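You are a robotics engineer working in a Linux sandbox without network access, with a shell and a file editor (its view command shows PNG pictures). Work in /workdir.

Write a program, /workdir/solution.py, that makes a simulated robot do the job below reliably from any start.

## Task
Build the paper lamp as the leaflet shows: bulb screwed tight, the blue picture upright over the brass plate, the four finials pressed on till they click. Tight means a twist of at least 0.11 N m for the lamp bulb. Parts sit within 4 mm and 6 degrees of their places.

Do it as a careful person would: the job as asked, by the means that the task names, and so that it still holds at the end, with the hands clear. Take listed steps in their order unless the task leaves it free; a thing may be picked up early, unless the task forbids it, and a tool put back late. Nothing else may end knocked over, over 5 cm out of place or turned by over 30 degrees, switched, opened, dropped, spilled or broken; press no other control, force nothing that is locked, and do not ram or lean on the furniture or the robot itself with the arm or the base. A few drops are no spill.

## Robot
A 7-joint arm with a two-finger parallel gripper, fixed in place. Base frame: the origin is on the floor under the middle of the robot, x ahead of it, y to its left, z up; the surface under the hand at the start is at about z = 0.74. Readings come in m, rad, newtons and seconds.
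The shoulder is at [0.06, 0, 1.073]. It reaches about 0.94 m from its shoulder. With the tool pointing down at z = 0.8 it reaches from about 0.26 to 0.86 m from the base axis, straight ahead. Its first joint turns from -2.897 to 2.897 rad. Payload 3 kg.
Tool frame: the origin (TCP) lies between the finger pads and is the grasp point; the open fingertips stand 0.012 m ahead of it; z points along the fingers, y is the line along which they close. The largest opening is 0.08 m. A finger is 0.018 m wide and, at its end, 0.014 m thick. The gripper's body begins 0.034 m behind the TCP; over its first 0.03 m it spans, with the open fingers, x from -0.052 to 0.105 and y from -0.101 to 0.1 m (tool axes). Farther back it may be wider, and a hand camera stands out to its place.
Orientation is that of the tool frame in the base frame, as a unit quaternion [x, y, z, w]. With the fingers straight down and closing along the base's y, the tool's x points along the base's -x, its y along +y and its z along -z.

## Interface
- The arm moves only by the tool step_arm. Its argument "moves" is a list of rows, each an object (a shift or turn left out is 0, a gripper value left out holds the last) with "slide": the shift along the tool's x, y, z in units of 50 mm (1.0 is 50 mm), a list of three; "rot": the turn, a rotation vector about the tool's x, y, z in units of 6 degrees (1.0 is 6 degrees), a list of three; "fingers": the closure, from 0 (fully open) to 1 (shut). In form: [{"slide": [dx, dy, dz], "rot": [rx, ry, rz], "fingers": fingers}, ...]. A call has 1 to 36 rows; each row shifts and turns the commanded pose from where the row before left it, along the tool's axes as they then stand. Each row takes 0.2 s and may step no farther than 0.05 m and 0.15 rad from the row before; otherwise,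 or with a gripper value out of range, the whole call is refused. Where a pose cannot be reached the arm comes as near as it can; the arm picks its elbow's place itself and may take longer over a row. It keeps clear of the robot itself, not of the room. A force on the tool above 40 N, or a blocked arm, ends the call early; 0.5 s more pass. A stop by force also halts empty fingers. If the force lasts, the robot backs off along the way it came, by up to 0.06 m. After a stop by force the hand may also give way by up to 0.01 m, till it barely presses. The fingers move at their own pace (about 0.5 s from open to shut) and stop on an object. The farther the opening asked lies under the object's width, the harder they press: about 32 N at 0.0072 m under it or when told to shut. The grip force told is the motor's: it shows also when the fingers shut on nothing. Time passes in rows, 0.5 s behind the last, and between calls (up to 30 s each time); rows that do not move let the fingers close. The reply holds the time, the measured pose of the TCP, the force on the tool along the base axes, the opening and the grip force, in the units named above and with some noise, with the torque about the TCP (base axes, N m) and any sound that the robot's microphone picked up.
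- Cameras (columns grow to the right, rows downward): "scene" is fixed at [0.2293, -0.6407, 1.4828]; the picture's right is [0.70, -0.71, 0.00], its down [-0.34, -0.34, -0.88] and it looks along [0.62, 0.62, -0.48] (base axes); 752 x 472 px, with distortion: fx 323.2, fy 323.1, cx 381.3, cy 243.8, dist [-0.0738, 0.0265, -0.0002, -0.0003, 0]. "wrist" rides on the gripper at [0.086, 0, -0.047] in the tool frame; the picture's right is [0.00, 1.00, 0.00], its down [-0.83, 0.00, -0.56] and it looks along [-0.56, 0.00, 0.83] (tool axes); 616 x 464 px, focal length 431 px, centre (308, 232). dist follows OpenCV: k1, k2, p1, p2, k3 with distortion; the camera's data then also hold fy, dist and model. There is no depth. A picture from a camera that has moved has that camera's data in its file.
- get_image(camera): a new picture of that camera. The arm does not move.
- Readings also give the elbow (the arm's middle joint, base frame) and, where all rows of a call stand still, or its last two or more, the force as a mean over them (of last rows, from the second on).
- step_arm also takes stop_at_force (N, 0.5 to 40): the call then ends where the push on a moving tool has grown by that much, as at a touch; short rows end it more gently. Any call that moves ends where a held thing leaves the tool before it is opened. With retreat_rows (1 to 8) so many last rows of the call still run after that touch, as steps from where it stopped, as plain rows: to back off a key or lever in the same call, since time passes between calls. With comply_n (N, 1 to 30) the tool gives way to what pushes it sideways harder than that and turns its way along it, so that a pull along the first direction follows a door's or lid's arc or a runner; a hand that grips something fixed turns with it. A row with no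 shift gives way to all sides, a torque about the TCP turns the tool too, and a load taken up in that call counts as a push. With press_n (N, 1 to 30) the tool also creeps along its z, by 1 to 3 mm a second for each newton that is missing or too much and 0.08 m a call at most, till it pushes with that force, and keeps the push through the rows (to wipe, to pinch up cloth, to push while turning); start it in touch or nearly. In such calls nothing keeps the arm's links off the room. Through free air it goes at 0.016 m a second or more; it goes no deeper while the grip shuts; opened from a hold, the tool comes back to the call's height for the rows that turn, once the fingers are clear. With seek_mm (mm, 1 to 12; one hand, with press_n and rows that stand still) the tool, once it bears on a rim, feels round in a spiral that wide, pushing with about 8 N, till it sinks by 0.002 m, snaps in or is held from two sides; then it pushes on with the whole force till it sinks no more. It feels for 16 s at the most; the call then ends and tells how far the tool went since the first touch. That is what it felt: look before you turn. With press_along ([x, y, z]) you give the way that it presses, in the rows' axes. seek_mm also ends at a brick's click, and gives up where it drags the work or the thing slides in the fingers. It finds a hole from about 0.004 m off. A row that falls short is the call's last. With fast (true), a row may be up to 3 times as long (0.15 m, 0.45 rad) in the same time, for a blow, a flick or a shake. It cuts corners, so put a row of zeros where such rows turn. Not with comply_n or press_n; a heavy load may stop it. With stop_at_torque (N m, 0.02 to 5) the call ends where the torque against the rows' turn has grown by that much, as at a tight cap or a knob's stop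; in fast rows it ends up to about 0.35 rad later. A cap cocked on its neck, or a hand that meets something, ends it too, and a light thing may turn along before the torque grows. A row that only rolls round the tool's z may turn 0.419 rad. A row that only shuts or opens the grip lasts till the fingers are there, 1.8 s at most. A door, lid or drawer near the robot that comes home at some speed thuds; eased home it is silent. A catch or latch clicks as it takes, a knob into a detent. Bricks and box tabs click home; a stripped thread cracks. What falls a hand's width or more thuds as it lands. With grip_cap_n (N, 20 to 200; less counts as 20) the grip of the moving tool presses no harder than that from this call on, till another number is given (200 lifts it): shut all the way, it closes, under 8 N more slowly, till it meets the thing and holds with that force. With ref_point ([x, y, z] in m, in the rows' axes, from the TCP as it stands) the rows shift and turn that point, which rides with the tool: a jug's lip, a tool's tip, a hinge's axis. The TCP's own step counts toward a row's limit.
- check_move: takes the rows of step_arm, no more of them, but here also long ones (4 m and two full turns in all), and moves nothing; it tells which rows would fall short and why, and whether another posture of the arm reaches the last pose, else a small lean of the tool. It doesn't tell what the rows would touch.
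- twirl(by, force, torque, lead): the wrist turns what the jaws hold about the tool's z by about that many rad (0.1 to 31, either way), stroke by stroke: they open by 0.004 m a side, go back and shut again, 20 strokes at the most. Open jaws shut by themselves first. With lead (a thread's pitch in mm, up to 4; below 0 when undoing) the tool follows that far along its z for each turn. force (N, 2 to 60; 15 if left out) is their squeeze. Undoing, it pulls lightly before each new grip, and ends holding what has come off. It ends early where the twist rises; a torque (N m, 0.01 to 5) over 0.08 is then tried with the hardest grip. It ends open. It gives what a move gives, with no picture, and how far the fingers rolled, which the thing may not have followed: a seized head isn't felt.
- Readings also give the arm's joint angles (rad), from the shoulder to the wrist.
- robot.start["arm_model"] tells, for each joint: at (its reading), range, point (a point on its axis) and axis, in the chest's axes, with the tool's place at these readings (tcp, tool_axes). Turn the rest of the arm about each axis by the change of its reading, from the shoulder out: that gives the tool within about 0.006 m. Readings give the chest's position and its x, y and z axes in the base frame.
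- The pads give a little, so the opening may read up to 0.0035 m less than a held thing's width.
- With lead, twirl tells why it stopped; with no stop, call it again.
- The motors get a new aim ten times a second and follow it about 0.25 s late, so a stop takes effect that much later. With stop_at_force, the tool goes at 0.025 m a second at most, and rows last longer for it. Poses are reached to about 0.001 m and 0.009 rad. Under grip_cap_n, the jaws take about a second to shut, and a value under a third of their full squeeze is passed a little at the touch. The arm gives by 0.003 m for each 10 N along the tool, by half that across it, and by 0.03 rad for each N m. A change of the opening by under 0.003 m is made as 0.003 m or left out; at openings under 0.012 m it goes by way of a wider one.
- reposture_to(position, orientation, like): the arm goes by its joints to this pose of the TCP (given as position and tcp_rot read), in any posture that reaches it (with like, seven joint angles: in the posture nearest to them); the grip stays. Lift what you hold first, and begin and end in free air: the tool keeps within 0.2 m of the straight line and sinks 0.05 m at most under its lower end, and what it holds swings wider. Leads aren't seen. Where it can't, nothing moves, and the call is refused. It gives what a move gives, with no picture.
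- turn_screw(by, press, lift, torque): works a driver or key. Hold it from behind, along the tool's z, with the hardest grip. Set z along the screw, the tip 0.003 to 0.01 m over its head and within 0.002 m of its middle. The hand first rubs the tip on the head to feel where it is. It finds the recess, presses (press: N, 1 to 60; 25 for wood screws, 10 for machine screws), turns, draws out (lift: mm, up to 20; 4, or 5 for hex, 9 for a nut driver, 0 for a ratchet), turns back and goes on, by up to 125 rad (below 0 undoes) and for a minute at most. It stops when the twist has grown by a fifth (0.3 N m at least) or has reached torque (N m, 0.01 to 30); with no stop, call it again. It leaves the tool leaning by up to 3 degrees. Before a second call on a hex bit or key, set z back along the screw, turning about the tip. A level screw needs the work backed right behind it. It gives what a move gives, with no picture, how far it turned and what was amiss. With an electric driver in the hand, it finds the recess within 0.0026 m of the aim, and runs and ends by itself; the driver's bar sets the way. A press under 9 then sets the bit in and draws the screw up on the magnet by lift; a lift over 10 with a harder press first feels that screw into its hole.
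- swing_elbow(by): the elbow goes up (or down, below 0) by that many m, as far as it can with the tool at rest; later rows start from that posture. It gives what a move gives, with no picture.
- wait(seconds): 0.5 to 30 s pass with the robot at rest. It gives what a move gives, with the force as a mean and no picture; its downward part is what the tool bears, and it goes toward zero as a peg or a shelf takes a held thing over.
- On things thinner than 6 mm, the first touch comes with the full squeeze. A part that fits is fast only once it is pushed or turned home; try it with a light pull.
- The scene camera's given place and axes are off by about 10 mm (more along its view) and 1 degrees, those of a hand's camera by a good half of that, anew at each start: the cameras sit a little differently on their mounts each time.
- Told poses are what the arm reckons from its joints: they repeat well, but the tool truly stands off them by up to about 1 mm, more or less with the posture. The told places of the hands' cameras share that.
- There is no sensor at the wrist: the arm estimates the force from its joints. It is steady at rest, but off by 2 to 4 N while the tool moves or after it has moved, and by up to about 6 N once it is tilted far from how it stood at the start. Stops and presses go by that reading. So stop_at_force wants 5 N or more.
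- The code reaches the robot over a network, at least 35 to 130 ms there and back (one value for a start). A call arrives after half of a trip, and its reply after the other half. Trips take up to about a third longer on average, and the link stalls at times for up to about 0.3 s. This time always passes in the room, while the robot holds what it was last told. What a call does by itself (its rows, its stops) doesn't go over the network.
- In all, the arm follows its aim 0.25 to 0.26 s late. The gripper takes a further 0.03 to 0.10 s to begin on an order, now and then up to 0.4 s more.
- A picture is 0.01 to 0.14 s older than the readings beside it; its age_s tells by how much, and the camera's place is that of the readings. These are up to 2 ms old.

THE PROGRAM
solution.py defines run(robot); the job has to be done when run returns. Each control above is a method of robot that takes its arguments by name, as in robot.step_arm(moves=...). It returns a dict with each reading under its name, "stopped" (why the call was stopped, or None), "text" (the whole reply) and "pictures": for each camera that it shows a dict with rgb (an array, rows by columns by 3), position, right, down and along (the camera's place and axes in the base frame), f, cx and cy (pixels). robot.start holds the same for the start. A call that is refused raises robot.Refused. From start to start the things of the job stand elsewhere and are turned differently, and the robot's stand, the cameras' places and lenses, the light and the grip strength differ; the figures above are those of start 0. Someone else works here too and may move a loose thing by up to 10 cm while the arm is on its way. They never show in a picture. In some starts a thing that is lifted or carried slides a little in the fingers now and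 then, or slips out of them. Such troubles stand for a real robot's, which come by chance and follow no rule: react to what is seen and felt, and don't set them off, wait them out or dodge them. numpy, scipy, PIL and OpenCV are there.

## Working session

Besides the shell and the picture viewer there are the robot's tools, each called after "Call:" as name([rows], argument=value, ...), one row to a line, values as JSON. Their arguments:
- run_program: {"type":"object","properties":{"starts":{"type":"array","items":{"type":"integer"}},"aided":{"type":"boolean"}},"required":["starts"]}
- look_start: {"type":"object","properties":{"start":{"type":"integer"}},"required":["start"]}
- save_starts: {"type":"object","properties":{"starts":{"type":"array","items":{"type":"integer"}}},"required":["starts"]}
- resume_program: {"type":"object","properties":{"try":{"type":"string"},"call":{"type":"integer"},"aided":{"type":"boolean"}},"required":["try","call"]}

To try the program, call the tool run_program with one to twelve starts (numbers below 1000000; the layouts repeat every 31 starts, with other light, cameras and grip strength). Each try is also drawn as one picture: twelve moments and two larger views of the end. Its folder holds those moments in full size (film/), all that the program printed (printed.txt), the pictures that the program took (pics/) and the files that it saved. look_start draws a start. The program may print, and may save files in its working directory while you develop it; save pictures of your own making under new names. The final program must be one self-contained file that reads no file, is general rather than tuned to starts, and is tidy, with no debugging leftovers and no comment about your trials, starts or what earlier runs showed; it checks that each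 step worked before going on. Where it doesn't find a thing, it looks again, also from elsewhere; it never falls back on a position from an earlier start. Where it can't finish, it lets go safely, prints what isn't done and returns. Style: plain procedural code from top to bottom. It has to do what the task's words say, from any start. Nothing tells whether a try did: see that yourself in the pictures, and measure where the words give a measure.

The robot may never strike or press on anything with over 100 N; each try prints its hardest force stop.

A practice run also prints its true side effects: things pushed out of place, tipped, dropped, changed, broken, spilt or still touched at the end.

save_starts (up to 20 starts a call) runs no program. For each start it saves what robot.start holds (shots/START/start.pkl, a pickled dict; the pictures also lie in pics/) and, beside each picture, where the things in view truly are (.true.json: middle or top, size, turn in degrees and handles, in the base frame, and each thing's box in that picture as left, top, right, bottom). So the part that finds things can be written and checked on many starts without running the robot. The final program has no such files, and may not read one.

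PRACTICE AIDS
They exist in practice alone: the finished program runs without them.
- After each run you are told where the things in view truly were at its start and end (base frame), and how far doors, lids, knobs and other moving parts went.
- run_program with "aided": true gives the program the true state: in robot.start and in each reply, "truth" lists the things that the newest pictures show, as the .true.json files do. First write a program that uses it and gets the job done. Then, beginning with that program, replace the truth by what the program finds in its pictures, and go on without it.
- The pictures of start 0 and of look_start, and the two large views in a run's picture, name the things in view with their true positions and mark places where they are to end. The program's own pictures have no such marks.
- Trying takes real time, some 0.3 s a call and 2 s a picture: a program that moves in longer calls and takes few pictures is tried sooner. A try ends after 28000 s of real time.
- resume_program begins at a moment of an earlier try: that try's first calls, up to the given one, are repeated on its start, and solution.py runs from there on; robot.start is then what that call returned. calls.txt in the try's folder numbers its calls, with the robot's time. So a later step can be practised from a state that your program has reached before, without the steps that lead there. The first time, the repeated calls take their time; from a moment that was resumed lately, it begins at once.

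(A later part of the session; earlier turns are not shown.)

View /workdir/runs/058_start551/film.png

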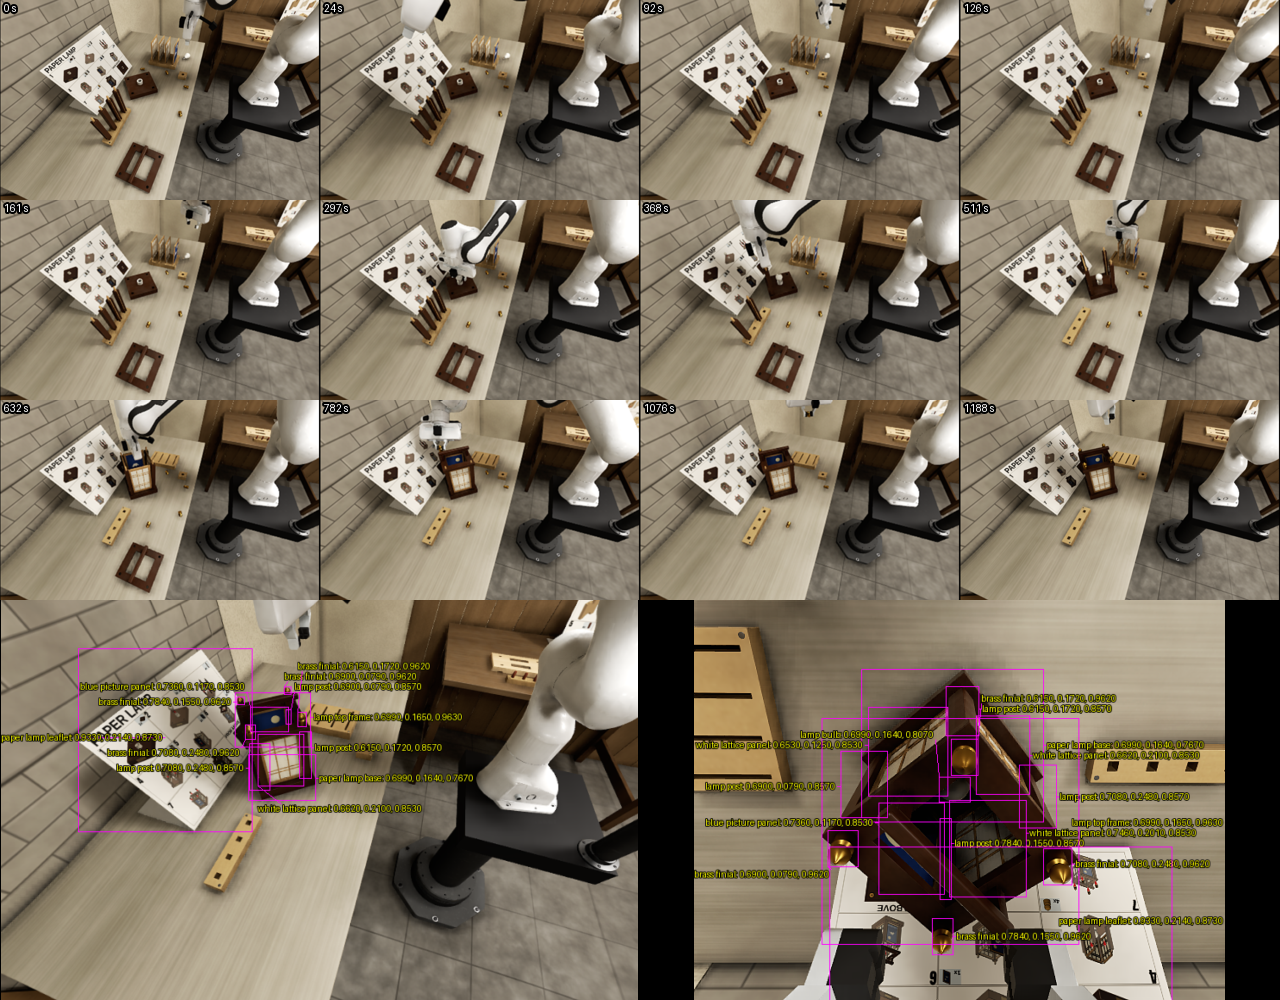

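```bash
cd /workdir && ls runs/058_start551 && head -c 1500 runs/058_start551/calls.txt; echo; for s in 549 550 551 552 553 554 555 556 557 558 559 560; do echo -n "$s: "; grep -i "twirl" runs/058_start$s/calls.txt | cut -c1-220 | tr '\n' '|'; echo; done
```

```text
calls.txt
film
film.png
pics
printed.txt
solution.py
1 1.0 s step_arm
2 2.0 s step_arm
3 7.0 s reposture_to
4 8.3 s wait
5 8.4 s get_image
6 10.3 s reposture_to
7 11.6 s wait
8 11.7 s get_image
9 13.9 s reposture_to
10 15.2 s wait
11 15.3 s get_image
12 17.6 s reposture_to
13 18.9 s wait
14 19.0 s get_image
15 20.7 s reposture_to
16 22.1 s wait
17 22.2 s get_image
18 24.4 s reposture_to
19 25.7 s wait
20 25.8 s get_image
21 28.4 s reposture_to
22 29.7 s wait
23 29.8 s get_image
24 33.6 s reposture_to
25 34.9 s wait
26 35.0 s get_image
27 42.4 s reposture_to
28 43.7 s wait
29 43.9 s get_image
30 47.3 s reposture_to
31 48.6 s wait
32 48.7 s get_image
33 51.8 s reposture_to
34 53.1 s wait
35 53.2 s get_image
36 55.6 s reposture_to
37 57.0 s wait
38 57.1 s get_image
39 91.7 s reposture_to
40 93.0 s wait
41 93.1 s get_image
42 107.2 s reposture_to
43 108.5 s wait
44 108.6 s get_image
45 112.2 s reposture_to
46 113.5 s wait
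47 113.6 s get_image
48 116.3 s reposture_to
49 118.4 s reposture_to
50 119.7 s wait
51 119.8 s get_image
52 126.2 s step_arm
53 128.9 s reposture_to
54 130.3 s step_arm
55 131.6 s wait
56 131.7 s get_image
57 132.8 s step_arm
58 135.1 s step_arm
59 136.1 s step_arm
60 137.7 s step_arm
61 140.1 s step_arm
62 141.9 s reposture_to
63 143.9 s step_arm
64 145.5 s step_arm
65 149.1 s step_arm
66 150.1 s step_arm
67 151.6 s step_arm
68 152.9 s wait
69 153.0 s get_image
70 155.9 s step_arm
71 158.2 s step_arm
72 160.8 s reposture_to
73 162.6 s step_arm
74 163.9 s wait
75 164.0 s get_image
76 165.1 s step_arm
77 167.3 s s
549: 108 264.1 s twirl|109 286.3 s twirl|
550: 118 262.1 s twirl|119 286.0 s twirl|
551: 104 273.4 s twirl|105 296.9 s twirl|
552: 95 239.7 s twirl|
553: 118 282.6 s twirl|119 308.2 s twirl|
554: 177 369.0 s twirl|178 392.3 s twirl|
555: 79 209.3 s twirl|
556: 172 380.7 s twirl|
557: 98 238.0 s twirl|99 260.9 s twirl|
558: 118 279.5 s twirl|119 303.8 s twirl|
559: 96 262.6 s twirl|
560: 116 273.6 s twirl|117 296.8 s twirl|
```

```bash
cd /workdir && ls runs/058_start551/pics | grep png | wc -l && grep get_image runs/058_start551/calls.txt | awk '{printf "%s@%s ",$1,$2}'; echo; ls runs/058_start551/pics | grep png | tail -70 | tr '\n' ' '; cat runs/058_start551/printed.txt
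```

```text
104
5@8.4 8@11.7 11@15.3 14@19.0 17@22.2 20@25.8 23@29.8 26@35.0 29@43.9 32@48.7 35@53.2 38@57.1 41@93.1 44@108.6 47@113.6 51@119.8 56@131.7 69@153.0 75@164.0 87@182.0 98@200.1 102@204.3 111@306.2 119@317.2 130@334.5 134@340.6 143@354.2 154@371.0 158@377.4 167@392.9 178@411.3 182@418.8 191@434.0 202@453.2 210@465.8 215@475.8 227@502.1 235@514.3 240@522.4 252@548.5 260@560.5 265@567.1 277@595.5 285@606.2 290@614.7 302@641.4 306@646.4 315@660.0 318@663.4 321@666.9 324@670.6 327@673.8 330@676.8 333@680.8 336@688.8 340@694.2 348@706.4 359@726.1 363@732.4 372@747.8 439@844.6 442@848.0 445@851.5 448@854.4 451@858.4 454@861.2 457@865.2 460@873.2 463@876.6 466@880.6 470@890.5 477@900.6 480@903.9 483@907.5 486@911.1 489@914.2 492@917.3 495@920.5 498@929.4 501@932.7 504@936.7 508@945.3 515@954.1 525@977.1 528@981.5 531@985.7 534@992.7 537@996.2 540@999.8 543@1003.5 546@1007.0 549@1011.2 552@1014.6 556@1023.0 565@1036.6 580@1067.1 590@1083.8 605@1111.3 614@1126.3 627@1146.7 637@1164.8 650@1187.6 
222_wrist.png 233_wrist.png 242_wrist.png 247_wrist.png 260_wrist.png 269_wrist.png 274_wrist.png 287_wrist.png 295_wrist.png 300_wrist.png 313_wrist.png 322_wrist.png 327_wrist.png 340_wrist.png 344_wrist.png 353_wrist.png 356_wrist.png 360_wrist.png 363_wrist.png 366_wrist.png 369_wrist.png 372_wrist.png 375_wrist.png 379_wrist.png 388_wrist.png 399_wrist.png 403_wrist.png 413_wrist.png 482_wrist.png 485_wrist.png 488_wrist.png 491_wrist.png 494_wrist.png 497_wrist.png 500_wrist.png 504_wrist.png 507_wrist.png 510_wrist.png 514_wrist.png 521_wrist.png 524_wrist.png 527_wrist.png 530_wrist.png 533_wrist.png 536_wrist.png 540_wrist.png 543_wrist.png 546_wrist.png 549_wrist.png 553_wrist.png 560_wrist.png 571_wrist.png 574_wrist.png 577_wrist.png 580_wrist.png 583_wrist.png 586_wrist.png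 589_wrist.png 592_wrist.png 595_wrist.png 598_wrist.png 603_wrist.png 612_wrist.png 627_wrist.png 638_wrist.png 653_wrist.png 662_wrist.png 676_wrist.png 686_wrist.png 699_wrist.png Trouble: the frame slipped out of the fingers.
Trouble: the finial is not fast in its seat.
Trouble: the fingers did not get hold of the finial.
Trouble: the finial has shifted in the fingers.
The lamp is built.
```

```bash
cd /workdir && python3 - <<'E'
from PIL import Image, ImageDraw
ids=[344,353,360,375,403,413,482,485,488,491,494,497,500,504,514,521,553,560,571,574,603,612,627,638]
W,H=308,232
im=Image.new('RGB',(W*6,H*4))
for k,i in enumerate(ids):
    p=Image.open(f'runs/058_start551/pics/{i}_wrist.png').resize((W,H)); ImageDraw.Draw(p).text((4,4),str(i),fill=(255,255,0)); im.paste(p,(k%6*W,k//6*H))
im.save('/tmp/m551.png')
E
```

```text
(no output)
```

View /tmp/m551.png

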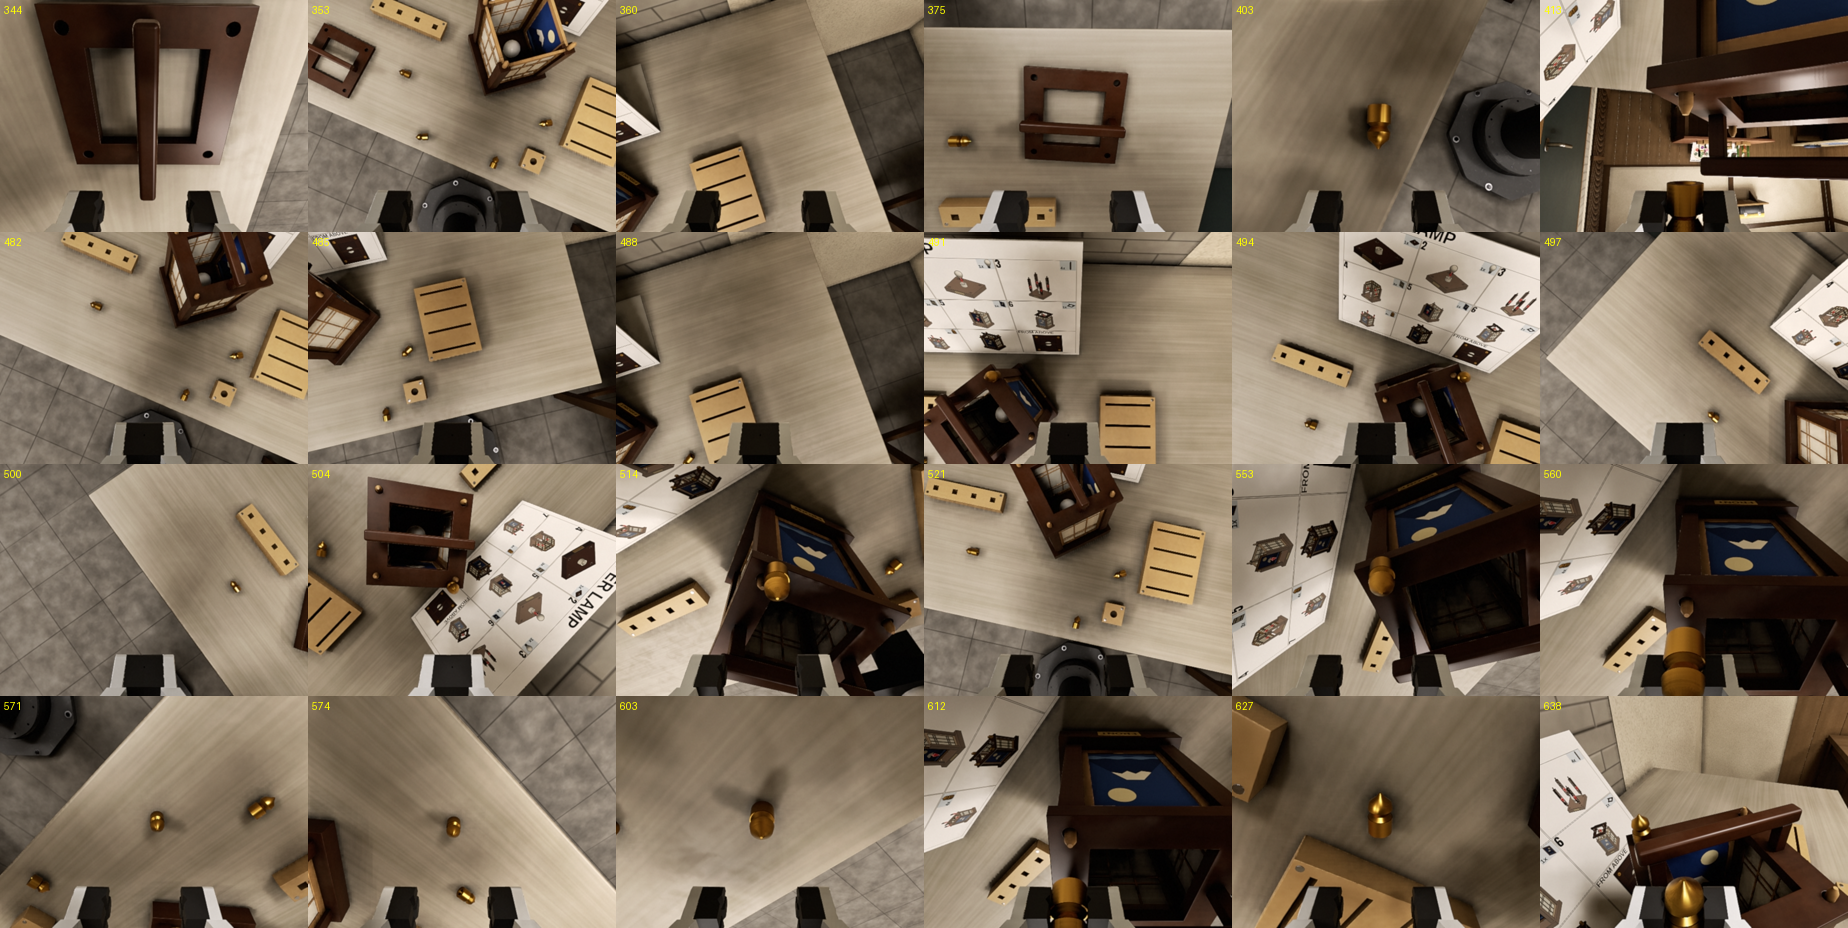

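Call:
run_program(starts=[561,562,563,564,565,566,567,568,569])

```text
start 561: the program ran to its end; ended at 926 s after 492 calls; force stops 0; side effects: none; picture: runs/059_start561/film.png
truly, at the start (base frame, m): paper lamp base middle [0.77, 0.043, 0.767], turned -98.0 degrees; lamp post middle [0.75, 0.515, 0.847], turned 0.0 degrees; lamp post middle [0.75, 0.465, 0.847], turned -90.0 degrees; lamp post middle [0.75, 0.415, 0.847], turned 90.0 degrees; lamp post middle [0.75, 0.365, 0.847], turned 180.0 degrees; white lattice panel middle [0.763, -0.12, 0.825], turned -90.0 degrees; white lattice panel middle [0.713, -0.12, 0.825], turned -90.0 degrees; white lattice panel middle [0.667, -0.12, 0.825], turned -90.0 degrees; blue picture panel middle [0.613, -0.12, 0.825], turned -90.0 degrees; lamp top frame middle [0.607, 0.472, 0.769], turned 61.0 degrees; lamp bulb middle [0.546, 0.084, 0.755], turned 146.0 degrees; brass finial middle [0.764, 0.18, 0.749], turned -160.0 degrees; brass finial middle [0.727, 0.244, 0.749], turned -5.0 degrees; brass finial middle [0.496, -0.064, 0.749], turned 4.0 degrees; brass finial middle [0.467, -0.125, 0.749], turned 86.0 degrees
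truly, at the end (base frame, m): paper lamp base middle [0.721, 0.072, 0.767], turned -91.0 degrees; lamp post middle [0.661, 0.013, 0.857], turned -1.0 degrees; lamp post middle [0.663, 0.134, 0.858], turned -91.0 degrees; lamp post middle [0.78, 0.011, 0.858], turned 90.0 degrees; lamp post middle [0.783, 0.131, 0.857], turned 179.0 degrees; white lattice panel middle [0.723, 0.132, 0.853], turned 179.0 degrees; white lattice panel middle [0.781, 0.071, 0.853], turned 89.0 degrees; white lattice panel middle [0.721, 0.013, 0.853], turned -1.0 degrees; blue picture panel middle [0.662, 0.073, 0.853], turned -91.0 degrees; lamp top frame middle [0.721, 0.072, 0.963], turned 89.0 degrees; lamp bulb middle [0.721, 0.072, 0.807], turned 95.0 degrees; brass finial middle [0.783, 0.131, 0.962], turned -18.0 degrees; brass finial middle [0.662, 0.134, 0.962], turned 115.0 degrees; brass finial middle [0.781, 0.011, 0.962], turned -91.0 degrees; brass finial middle [0.661, 0.013, 0.962], turned -117.0 degrees
The lamp is built.

start 562: the program ran to its end; ended at 896 s after 469 calls; force stops 0; side effects: none; picture: runs/059_start562/film.png
truly, at the start (base frame, m): paper lamp base middle [0.693, 0.157, 0.767], turned -81.0 degrees; lamp post middle [0.75, 0.515, 0.847], turned 0.0 degrees; lamp post middle [0.75, 0.465, 0.847], turned -90.0 degrees; lamp post middle [0.75, 0.415, 0.847], turned 90.0 degrees; lamp post middle [0.75, 0.365, 0.847], turned 180.0 degrees; white lattice panel middle [0.763, -0.12, 0.825], turned -90.0 degrees; white lattice panel middle [0.713, -0.12, 0.825], turned -90.0 degrees; white lattice panel middle [0.667, -0.12, 0.825], turned -90.0 degrees; blue picture panel middle [0.613, -0.12, 0.825], turned -90.0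 degrees; lamp top frame middle [0.604, 0.4, 0.769], turned -97.0 degrees; lamp bulb middle [0.491, 0.069, 0.755], turned -37.0 degrees; brass finial middle [0.818, 0.192, 0.749], turned 28.0 degrees; brass finial middle [0.52, 0.209, 0.749], turned -46.0 degrees; brass finial middle [0.55, 0.081, 0.749], turned 116.0 degrees; brass finial middle [0.463, 0.39, 0.749], turned -140.0 degrees
truly, at the end (base frame, m): paper lamp base middle [0.692, 0.157, 0.767], turned -82.0 degrees; lamp post middle [0.641, 0.089, 0.857], turned 8.0 degrees; lamp post middle [0.624, 0.208, 0.857], turned -82.0 degrees; lamp post middle [0.76, 0.106, 0.858], turned 98.0 degrees; lamp post middle [0.743, 0.225, 0.857], turned -172.0 degrees; white lattice panel middle [0.752, 0.166, 0.853], turned 98.0 degrees; white lattice panel middle [0.685, 0.217, 0.853], turned -172.0 degrees; white lattice panel middle [0.7, 0.097, 0.853], turned 8.0 degrees; blue picture panel middle [0.633, 0.149, 0.853], turned -82.0 degrees; lamp top frame middle [0.693, 0.157, 0.963], turned -82.0 degrees; lamp bulb middle [0.692, 0.157, 0.807], turned 103.0 degrees; brass finial middle [0.76, 0.106, 0.962], turned -99.0 degrees; brass finial middle [0.641, 0.089, 0.962], turned -108.0 degrees; brass finial middle [0.625, 0.208, 0.962], turned 152.0 degrees; brass finial middle [0.743, 0.225, 0.962], turned -40.0 degrees
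The lamp is built.

start 563: the program ran to its end; ended at 926 s after 498 calls; force stops 0; side effects: none; picture: runs/059_start563/film.png
truly, at the start (base frame, m): paper lamp base middle [0.637, 0.099, 0.767], turned 138.0 degrees; lamp post middle [0.75, 0.415, 0.847], turned 0.0 degrees; lamp post middle [0.75, 0.365, 0.847], turned -90.0 degrees; lamp post middle [0.75, 0.315, 0.847], turned 90.0 degrees; lamp post middle [0.75, 0.265, 0.847], turned 180.0 degrees; white lattice panel middle [0.763, -0.22, 0.825], turned -90.0 degrees; white lattice panel middle [0.713, -0.22, 0.825], turned -90.0 degrees; white lattice panel middle [0.667, -0.22, 0.825], turned -90.0 degrees; blue picture panel middle [0.613, -0.22, 0.825], turned -90.0 degrees; lamp top frame middle [0.568, 0.409, 0.769], turned -104.0 degrees; lamp bulb middle [0.796, 0.003, 0.755], turned 179.0 degrees; brass finial middle [0.613, -0.117, 0.749], turned -53.0 degrees; brass finial middle [0.688, -0.101, 0.749], turned -9.0 degrees; brass finial middle [0.491, 0.009, 0.749], turned -96.0 degrees; brass finial middle [0.753, -0.103, 0.749], turned -94.0 degrees
truly, at the end (base frame, m): paper lamp base middle [0.636, 0.099, 0.767], turned 138.0 degrees; lamp post middle [0.551, 0.094, 0.857], turned -42.0 degrees; lamp post middle [0.631, 0.184, 0.857], turned -132.0 degrees; lamp post middle [0.641, 0.014, 0.857], turned 48.0 degrees; lamp post middle [0.721, 0.104, 0.857], turned 138.0 degrees; white lattice panel middle [0.591, 0.139, 0.853], turned -132.0 degrees; white lattice panel middle [0.68, 0.059, 0.853], turned 49.0 degrees; white lattice panel middle [0.596, 0.054, 0.853], turned -41.0 degrees; blue picture panel middle [0.675, 0.145, 0.853],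 turned 139.0 degrees; lamp top frame middle [0.636, 0.099, 0.963], turned 138.0 degrees; lamp bulb middle [0.636, 0.099, 0.807], turned 85.0 degrees; brass finial middle [0.551, 0.094, 0.962], turned 132.0 degrees; brass finial middle [0.641, 0.014, 0.962], turned -116.0 degrees; brass finial middle [0.631, 0.183, 0.962], turned 114.0 degrees; brass finial middle [0.721, 0.104, 0.962], turned 78.0 degrees
The lamp is built.

start 564: the program ran to its end; ended at 890 s after 458 calls; force stops 0; side effects: none; picture: runs/059_start564/film.png
truly, at the start (base frame, m): paper lamp base middle [0.723, -0.031, 0.767], turned -81.0 degrees; lamp post middle [0.75, 0.415, 0.847], turned 0.0 degrees; lamp post middle [0.75, 0.365, 0.847], turned -90.0 degrees; lamp post middle [0.75, 0.315, 0.847], turned 90.0 degrees; lamp post middle [0.75, 0.265, 0.847], turned 180.0 degrees; white lattice panel middle [0.763, -0.22, 0.825], turned -90.0 degrees; white lattice panel middle [0.713, -0.22, 0.825], turned -90.0 degrees; white lattice panel middle [0.667, -0.22, 0.825], turned -90.0 degrees; blue picture panel middle [0.613, -0.22, 0.825], turned -90.0 degrees; lamp top frame middle [0.612, 0.47, 0.769], turned -6.0 degrees; lamp bulb middle [0.704, -0.316, 0.755], turned -178.0 degrees; brass finial middle [0.764, 0.108, 0.749], turned -118.0 degrees; brass finial middle [0.605, 0.176, 0.749], turned -173.0 degrees; brass finial middle [0.664, 0.173, 0.749], turned -127.0 degrees; brass finial middle [0.56, 0.352, 0.749], turned -78.0 degrees
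truly, at the end (base frame, m): paper lamp base middle [0.722, -0.031, 0.767], turned -81.0 degrees; lamp post middle [0.671, -0.1, 0.857], turned 8.0 degrees; lamp post middle [0.653, 0.019, 0.857], turned -82.0 degrees; lamp post middle [0.79, -0.081, 0.857], turned 98.0 degrees; lamp post middle [0.772, 0.037, 0.857], turned -172.0 degrees; white lattice panel middle [0.731, -0.091, 0.853], turned 9.0 degrees; white lattice panel middle [0.781, -0.022, 0.853], turned 99.0 degrees; white lattice panel middle [0.712, 0.028, 0.853], turned -171.0 degrees; blue picture panel middle [0.662, -0.04, 0.853], turned -81.0 degrees; lamp top frame middle [0.721, -0.031, 0.963], turned -81.0 degrees; lamp bulb middle [0.722, -0.031, 0.807], turned 137.0 degrees; brass finial middle [0.79, -0.081, 0.962], turned 0.0 degrees; brass finial middle [0.671, -0.1, 0.962], turned -102.0 degrees; brass finial middle [0.772, 0.037, 0.962], turned 96.0 degrees; brass finial middle [0.653, 0.019, 0.962], turned 116.0 degrees
The lamp is built.

start 565: the program ran to its end; ended at 632 s after 349 calls; force stops 0; side effects: none; picture: runs/059_start565/film.png
truly, at the start (base frame, m): paper lamp base middle [0.647, 0.042, 0.767], turned -88.0 degrees; lamp post middle [0.7, 0.515, 0.847], turned 0.0 degrees; lamp post middle [0.7, 0.465, 0.847], turned -90.0 degrees; lamp post middle [0.7, 0.415, 0.847], turned 90.0 degrees; lamp post middle [0.7, 0.365, 0.847], turned 180.0 degrees; white lattice panel middle [0.713, -0.12, 0.825], turned -90.0 degrees; white lattice panel middle [0.663, -0.12, 0.825], turned -90.0 degrees; white lattice panel middle [0.617, -0.12, 0.825], turned -90.0 degrees; blue picture panel middle [0.563, -0.12, 0.825], turned -90.0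 degrees; lamp top frame middle [0.517, 0.419, 0.769], turned 11.0 degrees; lamp bulb middle [0.456, 0.129, 0.755], turned -156.0 degrees; brass finial middle [0.609, 0.222, 0.749], turned 20.0 degrees; brass finial middle [0.65, 0.287, 0.749], turned 173.0 degrees; brass finial middle [0.708, 0.182, 0.749], turned -38.0 degrees; brass finial middle [0.765, 0.179, 0.749], turned 79.0 degrees
truly, at the end (base frame, m): paper lamp base middle [0.645, 0.07, 0.767], turned -81.0 degrees; lamp post middle [0.717, 0.498, 0.774], turned 14.0 degrees; lamp post middle [0.595, 0.001, 0.857], turned 9.0 degrees; lamp post middle [0.714, 0.02, 0.857], turned 99.0 degrees; lamp post middle [0.695, 0.138, 0.857], turned -171.0 degrees; white lattice panel middle [0.713, -0.12, 0.825], turned -90.0 degrees; white lattice panel middle [0.663, -0.12, 0.825], turned -90.0 degrees; white lattice panel middle [0.617, -0.12, 0.825], turned -90.0 degrees; blue picture panel middle [0.563, -0.12, 0.825], turned -90.0 degrees; lamp top frame middle [0.517, 0.419, 0.769], turned 11.0 degrees; lamp bulb middle [0.645, 0.07, 0.807], turned 86.0 degrees; brass finial middle [0.609, 0.222, 0.749], turned 20.0 degrees; brass finial middle [0.65, 0.287, 0.749], turned 173.0 degrees; brass finial middle [0.481, 0.249, 0.749], turned -166.0 degrees; brass finial middle [0.57, 0.303, 0.749], turned 179.0 degrees
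Trouble: the post slipped out of the fingers.
Trouble: a part is not to be seen.
Trouble: a part is not to be seen.
Trouble: a part is not to be seen.
Trouble: a part is not to be seen.
Trouble: a part is not to be seen.
Trouble: a part is not to be seen.
Not done: the post 0 is not in place; the panel 0 is not in place; the panel 1 is not in place; the panel 2 is not in place; the panel 3 is not in place; the frame is not in place; the finial 0 is not in place; the finial 1 is not in place; the finial 2 is not in place; the finial 3 is not in place.

start 566: the program ran to its end; ended at 872 s after 461 calls; force stops 0; side effects: none; picture: runs/059_start566/film.png
truly, at the start (base frame, m): paper lamp base middle [0.542, 0.212, 0.767], turned 77.0 degrees; lamp post middle [0.65, 0.515, 0.847], turned 0.0 degrees; lamp post middle [0.65, 0.465, 0.847], turned -90.0 degrees; lamp post middle [0.65, 0.415, 0.847], turned 90.0 degrees; lamp post middle [0.65, 0.365, 0.847], turned 180.0 degrees; white lattice panel middle [0.663, -0.12, 0.825], turned -90.0 degrees; white lattice panel middle [0.613, -0.12, 0.825], turned -90.0 degrees; white lattice panel middle [0.567, -0.12, 0.825], turned -90.0 degrees; blue picture panel middle [0.513, -0.12, 0.825], turned -90.0 degrees; lamp top frame middle [0.516, 0.529, 0.769], turned 124.0 degrees; lamp bulb middle [0.4, 0.061, 0.755], turned -16.0 degrees; brass finial middle [0.513, -0.006, 0.749], turned 104.0 degrees; brass finial middle [0.554, 0.377, 0.749], turned 139.0 degrees; brass finial middle [0.699, 0.353, 0.749], turned -171.0 degrees; brass finial middle [0.702, 0.028, 0.749], turned -99.0 degrees
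truly, at the end (base frame, m): paper lamp base middle [0.505, 0.213, 0.767], turned 84.0 degrees; lamp post middle [0.439, 0.159, 0.857], turned -6.0 degrees; lamp post middle [0.451, 0.279, 0.858], turned -96.0 degrees; lamp post middle [0.559, 0.147, 0.858], turned 84.0 degrees; lamp post middle [0.571, 0.266, 0.857], turned 174.0 degrees; white lattice panel middle [0.511, 0.273, 0.853], turned 173.0 degrees; white lattice panel middle [0.499, 0.153, 0.853], turned -6.0 degrees; white lattice panel middle [0.445, 0.219, 0.853], turned -96.0 degrees; blue picture panel middle [0.564, 0.206, 0.853], turned 84.0 degrees; lamp top frame middle [0.504, 0.213, 0.963], turned 84.0 degrees; lamp bulb middle [0.505, 0.213, 0.807], turned 91.0 degrees; brass finial middle [0.439, 0.159, 0.962], turned -93.0 degrees; brass finial middle [0.571, 0.266, 0.962], turned -31.0 degrees; brass finial middle [0.451, 0.279, 0.962], turned 105.0 degrees; brass finial middle [0.559, 0.146, 0.962], turned -72.0 degrees
The lamp is built.

start 567: the program ran to its end; ended at 1016 s after 551 calls; force stops 0; side effects: none; picture: runs/059_start567/film.png
truly, at the start (base frame, m): paper lamp base middle [0.65, 0.125, 0.767], turned 96.0 degrees; lamp post middle [0.75, 0.415, 0.847], turned 0.0 degrees; lamp post middle [0.75, 0.365, 0.847], turned -90.0 degrees; lamp post middle [0.75, 0.315, 0.847], turned 90.0 degrees; lamp post middle [0.75, 0.265, 0.847], turned 180.0 degrees; white lattice panel middle [0.763, -0.22, 0.825], turned -90.0 degrees; white lattice panel middle [0.713, -0.22, 0.825], turned -90.0 degrees; white lattice panel middle [0.667, -0.22, 0.825], turned -90.0 degrees; blue picture panel middle [0.613, -0.22, 0.825], turned -90.0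 degrees; lamp top frame middle [0.576, 0.449, 0.769], turned -129.0 degrees; lamp bulb middle [0.532, -0.207, 0.755], turned 83.0 degrees; brass finial middle [0.663, 0.281, 0.749], turned 40.0 degrees; brass finial middle [0.775, 0.07, 0.749], turned 142.0 degrees; brass finial middle [0.499, 0.149, 0.749], turned -110.0 degrees; brass finial middle [0.54, 0.261, 0.749], turned -58.0 degrees
truly, at the end (base frame, m): paper lamp base middle [0.65, 0.125, 0.767], turned 96.0 degrees; lamp post middle [0.597, 0.06, 0.857], turned 5.0 degrees; lamp post middle [0.585, 0.179, 0.858], turned -84.0 degrees; lamp post middle [0.716, 0.07, 0.858], turned 96.0 degrees; lamp post middle [0.704, 0.191, 0.857], turned -174.0 degrees; white lattice panel middle [0.644, 0.185, 0.853], turned -175.0 degrees; white lattice panel middle [0.591, 0.119, 0.853], turned -84.0 degrees; white lattice panel middle [0.657, 0.066, 0.853], turned 5.0 degrees; blue picture panel middle [0.71, 0.132, 0.853], turned 95.0 degrees; lamp top frame middle [0.65, 0.125, 0.963], turned -84.0 degrees; lamp bulb middle [0.65, 0.125, 0.807], turned 128.0 degrees; brass finial middle [0.585, 0.179, 0.962], turned 86.0 degrees; brass finial middle [0.704, 0.191, 0.962], turned 62.0 degrees; brass finial middle [0.597, 0.06, 0.962], turned -86.0 degrees; brass finial middle [0.716, 0.07, 0.962], turned -86.0 degrees
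Trouble: the bulb has moved.
Trouble: the panel has slid in the fingers.
The lamp is built.

start 568: the program ran to its end; ended at 848 s after 435 calls; force stops 0; side effects: none; picture: runs/059_start568/film.png
truly, at the start (base frame, m): paper lamp base middle [0.663, 0.157, 0.767], turned 14.0 degrees; lamp post middle [0.7, 0.465, 0.847], turned 0.0 degrees; lamp post middle [0.7, 0.415, 0.847], turned -90.0 degrees; lamp post middle [0.7, 0.365, 0.847], turned 90.0 degrees; lamp post middle [0.7, 0.315, 0.847], turned 180.0 degrees; white lattice panel middle [0.713, -0.17, 0.825], turned -90.0 degrees; white lattice panel middle [0.663, -0.17, 0.825], turned -90.0 degrees; white lattice panel middle [0.617, -0.17, 0.825], turned -90.0 degrees; blue picture panel middle [0.563, -0.17, 0.825], turned -90.0 degrees; lamp top frame middle [0.546, 0.461, 0.769], turned 133.0 degrees; lamp bulb middle [0.497, -0.193, 0.755], turned -36.0 degrees; brass finial middle [0.489, 0.153, 0.749], turned -1.0 degrees; brass finial middle [0.561, -0.046, 0.749], turned 63.0 degrees; brass finial middle [0.603, 0.315, 0.749], turned -91.0 degrees; brass finial middle [0.522, -0.114, 0.749], turned -118.0 degrees
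truly, at the end (base frame, m): paper lamp base middle [0.663, 0.157, 0.767], turned 14.0 degrees; lamp post middle [0.619, 0.084, 0.857], turned 14.0 degrees; lamp post middle [0.591, 0.202, 0.858], turned -76.0 degrees; lamp post middle [0.736, 0.113, 0.858], turned 104.0 degrees; lamp post middle [0.707, 0.23, 0.857], turned -166.0 degrees; white lattice panel middle [0.722, 0.171, 0.853], turned 104.0 degrees; white lattice panel middle [0.65, 0.216, 0.853], turned -166.0 degrees; white lattice panel middle [0.605, 0.143, 0.853], turned -77.0 degrees; blue picture panel middle [0.679, 0.099, 0.853], turned 14.0 degrees; lamp top frame middle [0.663, 0.158, 0.963], turned 14.0 degrees; lamp bulb middle [0.663, 0.157, 0.807], turned 121.0 degrees; brass finial middle [0.736, 0.113, 0.962], turned -76.0 degrees; brass finial middle [0.707, 0.23, 0.962], turned 106.0 degrees; brass finial middle [0.619, 0.084, 0.962], turned -97.0 degrees; brass finial middle [0.591, 0.201, 0.962], turned 94.0 degrees
The lamp is built.

start 569: the program ran to its end; ended at 932 s after 486 calls; force stops 0; side effects: none; picture: runs/059_start569/film.png
truly, at the start (base frame, m): paper lamp base middle [0.661, -0.007, 0.767], turned -6.0 degrees; lamp post middle [0.65, 0.465, 0.847], turned 0.0 degrees; lamp post middle [0.65, 0.415, 0.847], turned -90.0 degrees; lamp post middle [0.65, 0.365, 0.847], turned 90.0 degrees; lamp post middle [0.65, 0.315, 0.847], turned 180.0 degrees; white lattice panel middle [0.663, -0.17, 0.825], turned -90.0 degrees; white lattice panel middle [0.613, -0.17, 0.825], turned -90.0 degrees; white lattice panel middle [0.567, -0.17, 0.825], turned -90.0 degrees; blue picture panel middle [0.513, -0.17, 0.825], turned -90.0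 degrees; lamp top frame middle [0.488, 0.545, 0.769], turned -84.0 degrees; lamp bulb middle [0.687, 0.171, 0.755], turned 85.0 degrees; brass finial middle [0.586, 0.172, 0.749], turned -115.0 degrees; brass finial middle [0.438, -0.14, 0.749], turned 115.0 degrees; brass finial middle [0.473, -0.025, 0.749], turned 68.0 degrees; brass finial middle [0.582, 0.273, 0.749], turned -45.0 degrees
truly, at the end (base frame, m): paper lamp base middle [0.655, 0.023, 0.767], turned 2.0 degrees; lamp post middle [0.593, 0.081, 0.858], turned -88.0 degrees; lamp post middle [0.596, -0.039, 0.857], turned 2.0 degrees; lamp post middle [0.716, -0.035, 0.858], turned 93.0 degrees; lamp post middle [0.713, 0.085, 0.857], turned -178.0 degrees; white lattice panel middle [0.715, 0.025, 0.853], turned 92.0 degrees; white lattice panel middle [0.653, 0.083, 0.853], turned -178.0 degrees; white lattice panel middle [0.594, 0.02, 0.853], turned -88.0 degrees; blue picture panel middle [0.657, -0.037, 0.853], turned 2.0 degrees; lamp top frame middle [0.654, 0.022, 0.963], turned -179.0 degrees; brass finial middle [0.596, -0.038, 0.962], turned -121.0 degrees; brass finial middle [0.713, 0.085, 0.962], turned 76.0 degrees; brass finial middle [0.593, 0.081, 0.962], turned 137.0 degrees; brass finial middle [0.716, -0.035, 0.962], turned -100.0 degrees
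Trouble: the frame is not where it should be.
The lamp is built.
```

View /workdir/runs/059_start565/film.png

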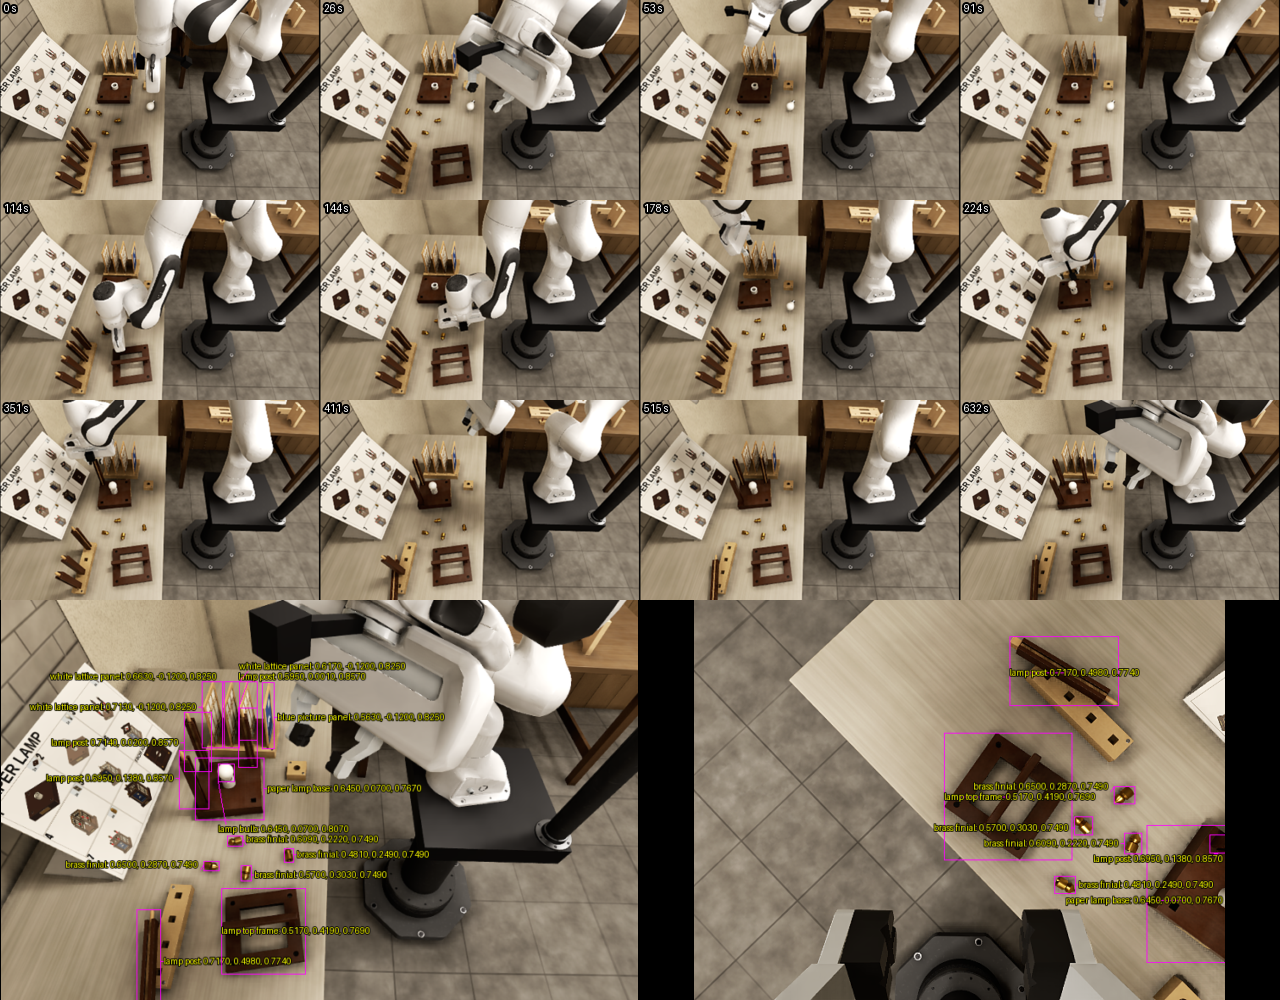

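```bash
cd /workdir && cat src/40_stock.py; grep get_image runs/059_start565/calls.txt | awk '{printf "%s@%s ",$1,$2}'; echo; ls runs/059_start565/pics | grep png | tr '\n' ' ' | sed 's/_wrist.png//g'
```

```text
# ---------------------------------------------------------------- looking round

def aimed(eye, target, yaw):
    """The tool pose that has the camera at eye and looking at target, with the top of the picture towards yaw."""
    along = unit(np.subtract(target, eye))
    right = unit(np.cross(along, heading(yaw)))
    return pose_of(np.c_[right, np.cross(along, right), along], eye) @ invert(CAMERA["mount"])


def look_from(tools, penalties=0):
    """Takes a picture from the best of some tool poses; the list is empty if the arm can take none of them."""
    try:
        index, joints = best_path([[tool] for tool in tools], penalties, opening(), load=STATE["load"])
        travel(tools[index], joints[0])
    except NoWay:
        return []
    return [look()]


def look_at(target, side, slope, distance):
    """Looks down at a point from about the given side (a yaw) and slope; upright hands are preferred."""
    choices = [(side + swing * DEG, slope + rise * DEG, roll * DEG)
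               for swing in (0, -30, 30) for rise in (0, 12) for roll in (0, 45, -45, 80, -80, 135, -135, 180)]
    tools = [aimed(target + distance * (np.cos(up) * heading(yaw) + np.sin(up) * Z), target, yaw + roll)
             for yaw, up, roll in choices]
    penalties = [abs(yaw - side) + 2 * (up - slope) + 0.6 * abs(roll) for yaw, up, roll in choices]
    return look_from(tools, np.array(penalties))


def survey():
    """Pictures of the whole table from high above, from other viewpoints at each new attempt."""
    views = []
    for radius, bearing in ((0.52, 16), (0.54, -20), (0.78, -26), (0.8, -6), (0.8, 13), (0.8, 33), (0.62, 47)):
        yaw = (bearing + wrap(7 * STATE["attempt"], 18)) * DEG
        target = 1.06 * radius * heading(yaw) + TABLE * Z
        tools = [aimed(radius * heading(yaw) + (1.3 - drop) * Z, target, yaw + roll)
                 for drop in (0, 0.08) for roll in (0, -0.5, 0.5)]
        views += look_from(tools, np.array([0, 0.3, 0.3, 1, 1.3, 1.3]))
    return views


def search(name, views):
    """Looks for a thing on the table in the views, and closer where they leave doubt. Tells whether it was found."""
    forget(name)
    finds, places, half = [], likely_places(views, name, 10), np.array([*RESTS[kind_of(name)][1], 0])
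    reach = np.maximum(half, 0.2 * half.max())
    beside = [place @ shift(part * reach * way) for place in places[:4 if name == "panel rack" else 1]
              for part in (0.3, 0.6) for way in (X, -X, Y, -Y)]
    for place in places + beside:
        pose, share, length = fit_resting(views, name, place)
        room = gaps(*boxes_of(SHAPES[kind_of(name)], pose[None]), ("table", "unseen")).min()
        if share > 0.45 and length > 50 and room > -0.008:
            finds.append((share * length, pose))
            if share > 0.75 and length > 400:
                break
    for evidence, pose in sorted(finds, key=lambda find: -find[0])[:3]:
        WORLD.update(with_parts(name, pose))
        if evidence > 250 or follow(name, look_at(pose[:3, 3], np.pi, 78 * DEG, 0.33)):
            return True
        forget(name)
    return False


def follow(name, views, spread=0.006, freedom=ON_TABLE):
    """Corrects the place of a thing that rests about where it was. Tells whether it is there."""
    if not views:
        return False
    pose, share, length = fit(views, name, WORLD[name], freedom, spread, shift(WORLD[name][:3, 3]))
    if share > 0.5 and length > 30:
        WORLD.update(with_parts(name, pose))
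    return share > 0.5 and length > 30


def expect(name, views, spread=0.006):
    """Follows a thing that has to be there."""
    if not follow(name, views, spread):
        forget(name)
        raise Trouble(f"the {kind_of(name)} is not where it should be")


def calibrate(views):
    """Finds the base and, by seeing it from all round, the error of the camera's mount. Returns the new views."""
    places = likely_places(views, "base", 1)
    if not places:
        raise Trouble("the base is not to be seen")
    base = places[0] @ RESTS["base"][3]
    sides = [(yaw_of(base) + side * QUARTER, 56 * DEG) for side in range(4)]
    sides.append((np.arctan2(base[1, 3], base[0, 3]), 88 * DEG))
    near = [view for side, slope in sides for view in look_at(base[:3, 3], side, slope, 0.38)]
    for spread, used in ((0.025, near), (0.008, near + views)):
        base = fit(used, "base", base, (0.02, 0.02, 0.0001, 0, 0, 0.1), spread, None, (0.01,) * 3 + (0.012,) * 3)[0]
    if len(near) < 4 or min(fit([view], "base", base, (0.001,) * 3 + (0,) * 3, 0.001)[1] for view in near) < 0.45:
        CAMERA["error"] = np.eye(4)
        raise Trouble("the views of the base do not agree")
    WORLD["base"] = base
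    return near


def colour_share(views, colour, name, face, across, up):
    """How much of a patch on a face has a colour; nan if the views do not show it."""
    values = np.ma.concatenate([face_values(view, view[colour], name, face, across, up) for view in views])
    return values.mean() if values.count() > 0.4 * len(across) * len(up) else np.nan


def stripes(view, name, face):
    """How strongly a post's face is striped lengthwise, from -1 to 1; 0 if the view does not show it."""
    rows = np.ma.compress_rows(face_values(view, view["tones"][..., 0].copy(), name, face,
                                           np.linspace(-0.0055, 0.0055, 12), np.linspace(0.04, 0.15, 50)))
    return np.clip((np.ptp(rows.mean(0)) / rows.mean() - 0.4) / 0.2, -1, 1) if len(rows) > 15 else 0


def turn_to_match(name, signs, pattern):
    """Turns a square thing by quarters so that the signs seen on its sides (-1 to 1) match a pattern."""
    scores = np.array([np.roll(pattern, count) @ np.nan_to_num(np.clip(signs, -1, 1)) for count in range(4)])
    WORLD[name] = WORLD[name] @ turn(Z * scores.argmax() * QUARTER)
    return np.diff(np.sort(scores))[-1] > 1.5


def faces_of(name, half):
    return [WORLD[name] @ turn(Z * side * QUARTER) @ shift(-Y * half) for side in range(4)]


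def find_plate(views):
    """Turns the base so that its brass plate is on the one side that is not dark."""
    patch = np.linspace(-0.025, 0.025, 20), np.linspace(-0.02, -0.01, 5)
    for side in range(4):
        shares = np.array([colour_share(views, "sombre", "base", face, *patch) for face in faces_of("base", 0.08)])
        if turn_to_match("base", (0.6 - shares) / 0.2, (1, -1, -1, -1)):
            return
        views = views + look_at(WORLD["base"][:3, 3], yaw_of(WORLD["base"]) + (side - 1.3) * QUARTER, 45 * DEG, 0.3)
    raise Trouble("the brass plate is not to be seen")


def find_grooves(names):
    """Turns the posts that stand in the rack so that their two grooved faces are where they are seen."""
    views, rack = [], WORLD["post rack"]
    CARRIES["post rack"] = {name: invert(rack) @ WORLD[name] for name in names}
    near, signs = yaw_of(rack) + np.pi * (rack[:3, 0] @ rack[:3, 3] > 0), np.zeros((len(names), 4))
    for side, distance in ((45, 0.3), (-45, 0.3), (35, 0.24), (-35, 0.24), (135, 0.3), (-135, 0.3)):
        for view in look_at(apply(rack, Z * 0.09), near + side * DEG, 45 * DEG, distance):
            if follow("post rack", [view]):
                views.append(view)
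                signs += [[stripes(view, name, face) for face in faces_of(name, 0.01)] for name in names]
        if len(views) > 1 and follow("post rack", views):
            if all([turn_to_match(name, sign, (-1, 1, 1, -1)) for name, sign in zip(names, signs)]):
                return
    raise Trouble("the grooves of the posts are not to be made out")


def find_picture():
    """Turns the panels' faces to the robot, as they stand in their rack, and finds the blue one."""
    rack, views = WORLD["panel rack"], []
    WORLD.update(with_parts("panel rack", rack @ turn(Z * np.pi * (rack[:3, 1] @ rack[:3, 3] < 0))))
    patch = np.linspace(-0.04, 0.04, 12), np.linspace(0.1, 0.14, 8)
    for side, slope in ((-90, 50), (-60, 65), (90, 60)):
        views += look_at(apply(rack, Z * 0.09), yaw_of(WORLD["panel rack"]) + side * DEG, slope * DEG, 0.34)
        if not views:
            continue
        shares = np.array([np.nan_to_num([colour_share(views, "blue", name, face, *patch)
                                          for face in faces_of(name, 0)[::2]]).max() for name in PANELS])
        if np.diff(np.sort(shares))[-1] > 0.3:
            STATE["picture"] = PANELS[shares.argmax()]
            return
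    raise Trouble("the blue picture is not to be seen")


def ground_covered():
    """Points a centimetre apart where there surely is table: the rectangle round the kit, square to the fixed racks."""
    rack, names = WORLD["post rack"], ("leaflet", "frame", "panel rack", "post rack", "block", "base")
    corners = apply(invert(rack), np.vstack([apply(WORLD[name], np.c_[CORNERS * SHAPES[name][0][1][:2], np.zeros(4)])
                                             for name in names]))
    low, high = corners.min(0) + 0.03, corners.max(0) - 0.03
    return apply(rack, np.mgrid[low[0]:high[0]:0.01, low[1]:high[1]:0.01, :1].reshape(3, -1).T) * (1, 1, 0)


def take_stock():
    """Calibrates the camera and finds everything on the table."""
    for name in [name for name in WORLD if kind_of(name) in CREASES]:
        del WORLD[name]
    WORLD["unseen"] = shift((0.83, 0, TABLE))
    fingers(0.05)
    views = survey()
    views += calibrate(views)
    for name in ("leaflet", "frame", "panel rack", "post rack", "block", "bulb", *FINIALS):
        if not search(name, views):
            raise Trouble(f"the {kind_of(name)} is not to be seen")
        if name == "post rack":
            del WORLD["unseen"]
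    STATE["ground"] = ground_covered()
    find_plate(views)
    find_grooves(POSTS)
    find_picture()


def find_again(name, views):
    """Looks for a thing where it was last, and then all over the table."""
    home = WORLD[name] = HOMES[name]
    near = look_at(apply(home, SHAPES[kind_of(name)][0][0]), np.pi, 70 * DEG, 0.33)
    if name in POSTS + PANELS:
        found = not on_table(name, home) and sits_right(name, views + near, 0.015)
    else:
        found = follow(name, near, 0.012) if on_table(name, home) else not inspect([name])
    if not found and (name in PANELS or not search(name, views + near)):
        forget(name)
        HOMES[name] = home
    elif name == "base":
        base = WORLD["base"] @ turn(Z * QUARTER * round((yaw_of(home) - yaw_of(WORLD["base"])) / QUARTER))
        WORLD.update(with_parts("base", base))


def look_again():
    """Finds the loose things anew, after one of them was not where it should be."""
    views = survey()
    for name in ("base", "frame", "bulb", *FINIALS, *lying(POSTS)):
        if name in WORLD and name not in BUILT and not (on_table(name, WORLD[name]) and follow(name, views)):
            forget(name)
    for name in ("base", *PARTS):
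        if name not in WORLD and name not in BUILT:
            find_again(name, views)
    if "base" not in WORLD:
        raise Trouble("the base is not to be seen")


def sits_right(name, views, play=0.005):
    """Whether the views show a part in its seat of the lamp, or in its rack."""
    pose, share, length = fit(views, name, WORLD[name], (0.001,) * 3 + (play,) * 3, 0.002 + 0.2 * play)
    needed = 0.33 if name in FINIALS else 0.5       # a finial's foot mirrors the dark frame and shows no edge
    return share > needed and length > 25 and apart(pose, WORLD[name]) < 0.004


def inspect(names):
    """Looks at the lamp from side after side till some parts have shown in their seats. Returns the missing ones."""
    missing = set()
    for side, slope in ((180, 62), (125, 55), (235, 55), (180, 40)):
        views = look_at(apply(WORLD["base"], Z * (0.1 if len(BUILT) > 1 else 0)), side * DEG, slope * DEG, 0.36)
        if views:
            names = [name for name in names if not sits_right(name, views)] if follow("base", views) else names
            missing |= {name for name in names if outline(views[0], {name: WORLD[name]})[3].sum() > 40}
        if not names:
            break
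    return [name for name in names if name in missing]
4@8.1 7@11.6 10@15.2 13@18.2 16@21.4 19@24.2 22@27.4 25@31.8 28@40.7 31@45.5 34@50.2 37@54.3 40@81.2 43@86.2 47@92.1 51@101.1 64@123.1 68@131.6 81@151.5 85@160.3 97@178.3 101@185.6 111@201.1 123@219.2 127@223.8 136@324.6 145@338.4 156@357.1 160@363.2 168@373.3 179@391.4 183@396.9 192@411.4 195@414.8 198@418.3 201@421.2 204@424.4 207@427.4 210@430.6 213@439.2 216@445.0 219@449.9 223@459.0 232@478.8 243@496.4 246@505.1 249@508.5 252@512.0 255@515.0 258@518.2 261@521.0 264@524.2 267@529.9 270@533.1 273@536.7 276@539.7 279@543.0 282@546.6 285@549.9 288@555.6 291@559.1 294@562.7 297@565.6 300@568.8 303@571.7 306@575.0 309@580.5 312@583.9 315@587.5 318@590.4 321@594.0 324@596.9 327@600.9 330@606.6 333@609.9 336@613.4 339@616.4 342@619.2 345@622.9 348@626.1 
000_scene.png 000 005 008 012 015 019 022 026 030 034 038 041 045 049 053 058 063 080 085 101 106 120 124 136 149 154 165 175 187 191 200 212 216 226 229 232 235 238 241 244 248 251 254 258 268 280 283 286 289 293 296 299 302 305 308 311 314 318 321 324 327 330 333 336 339 343 346 349 352 355 358 361 364 367 371 374 377 380 383 386 389 
```

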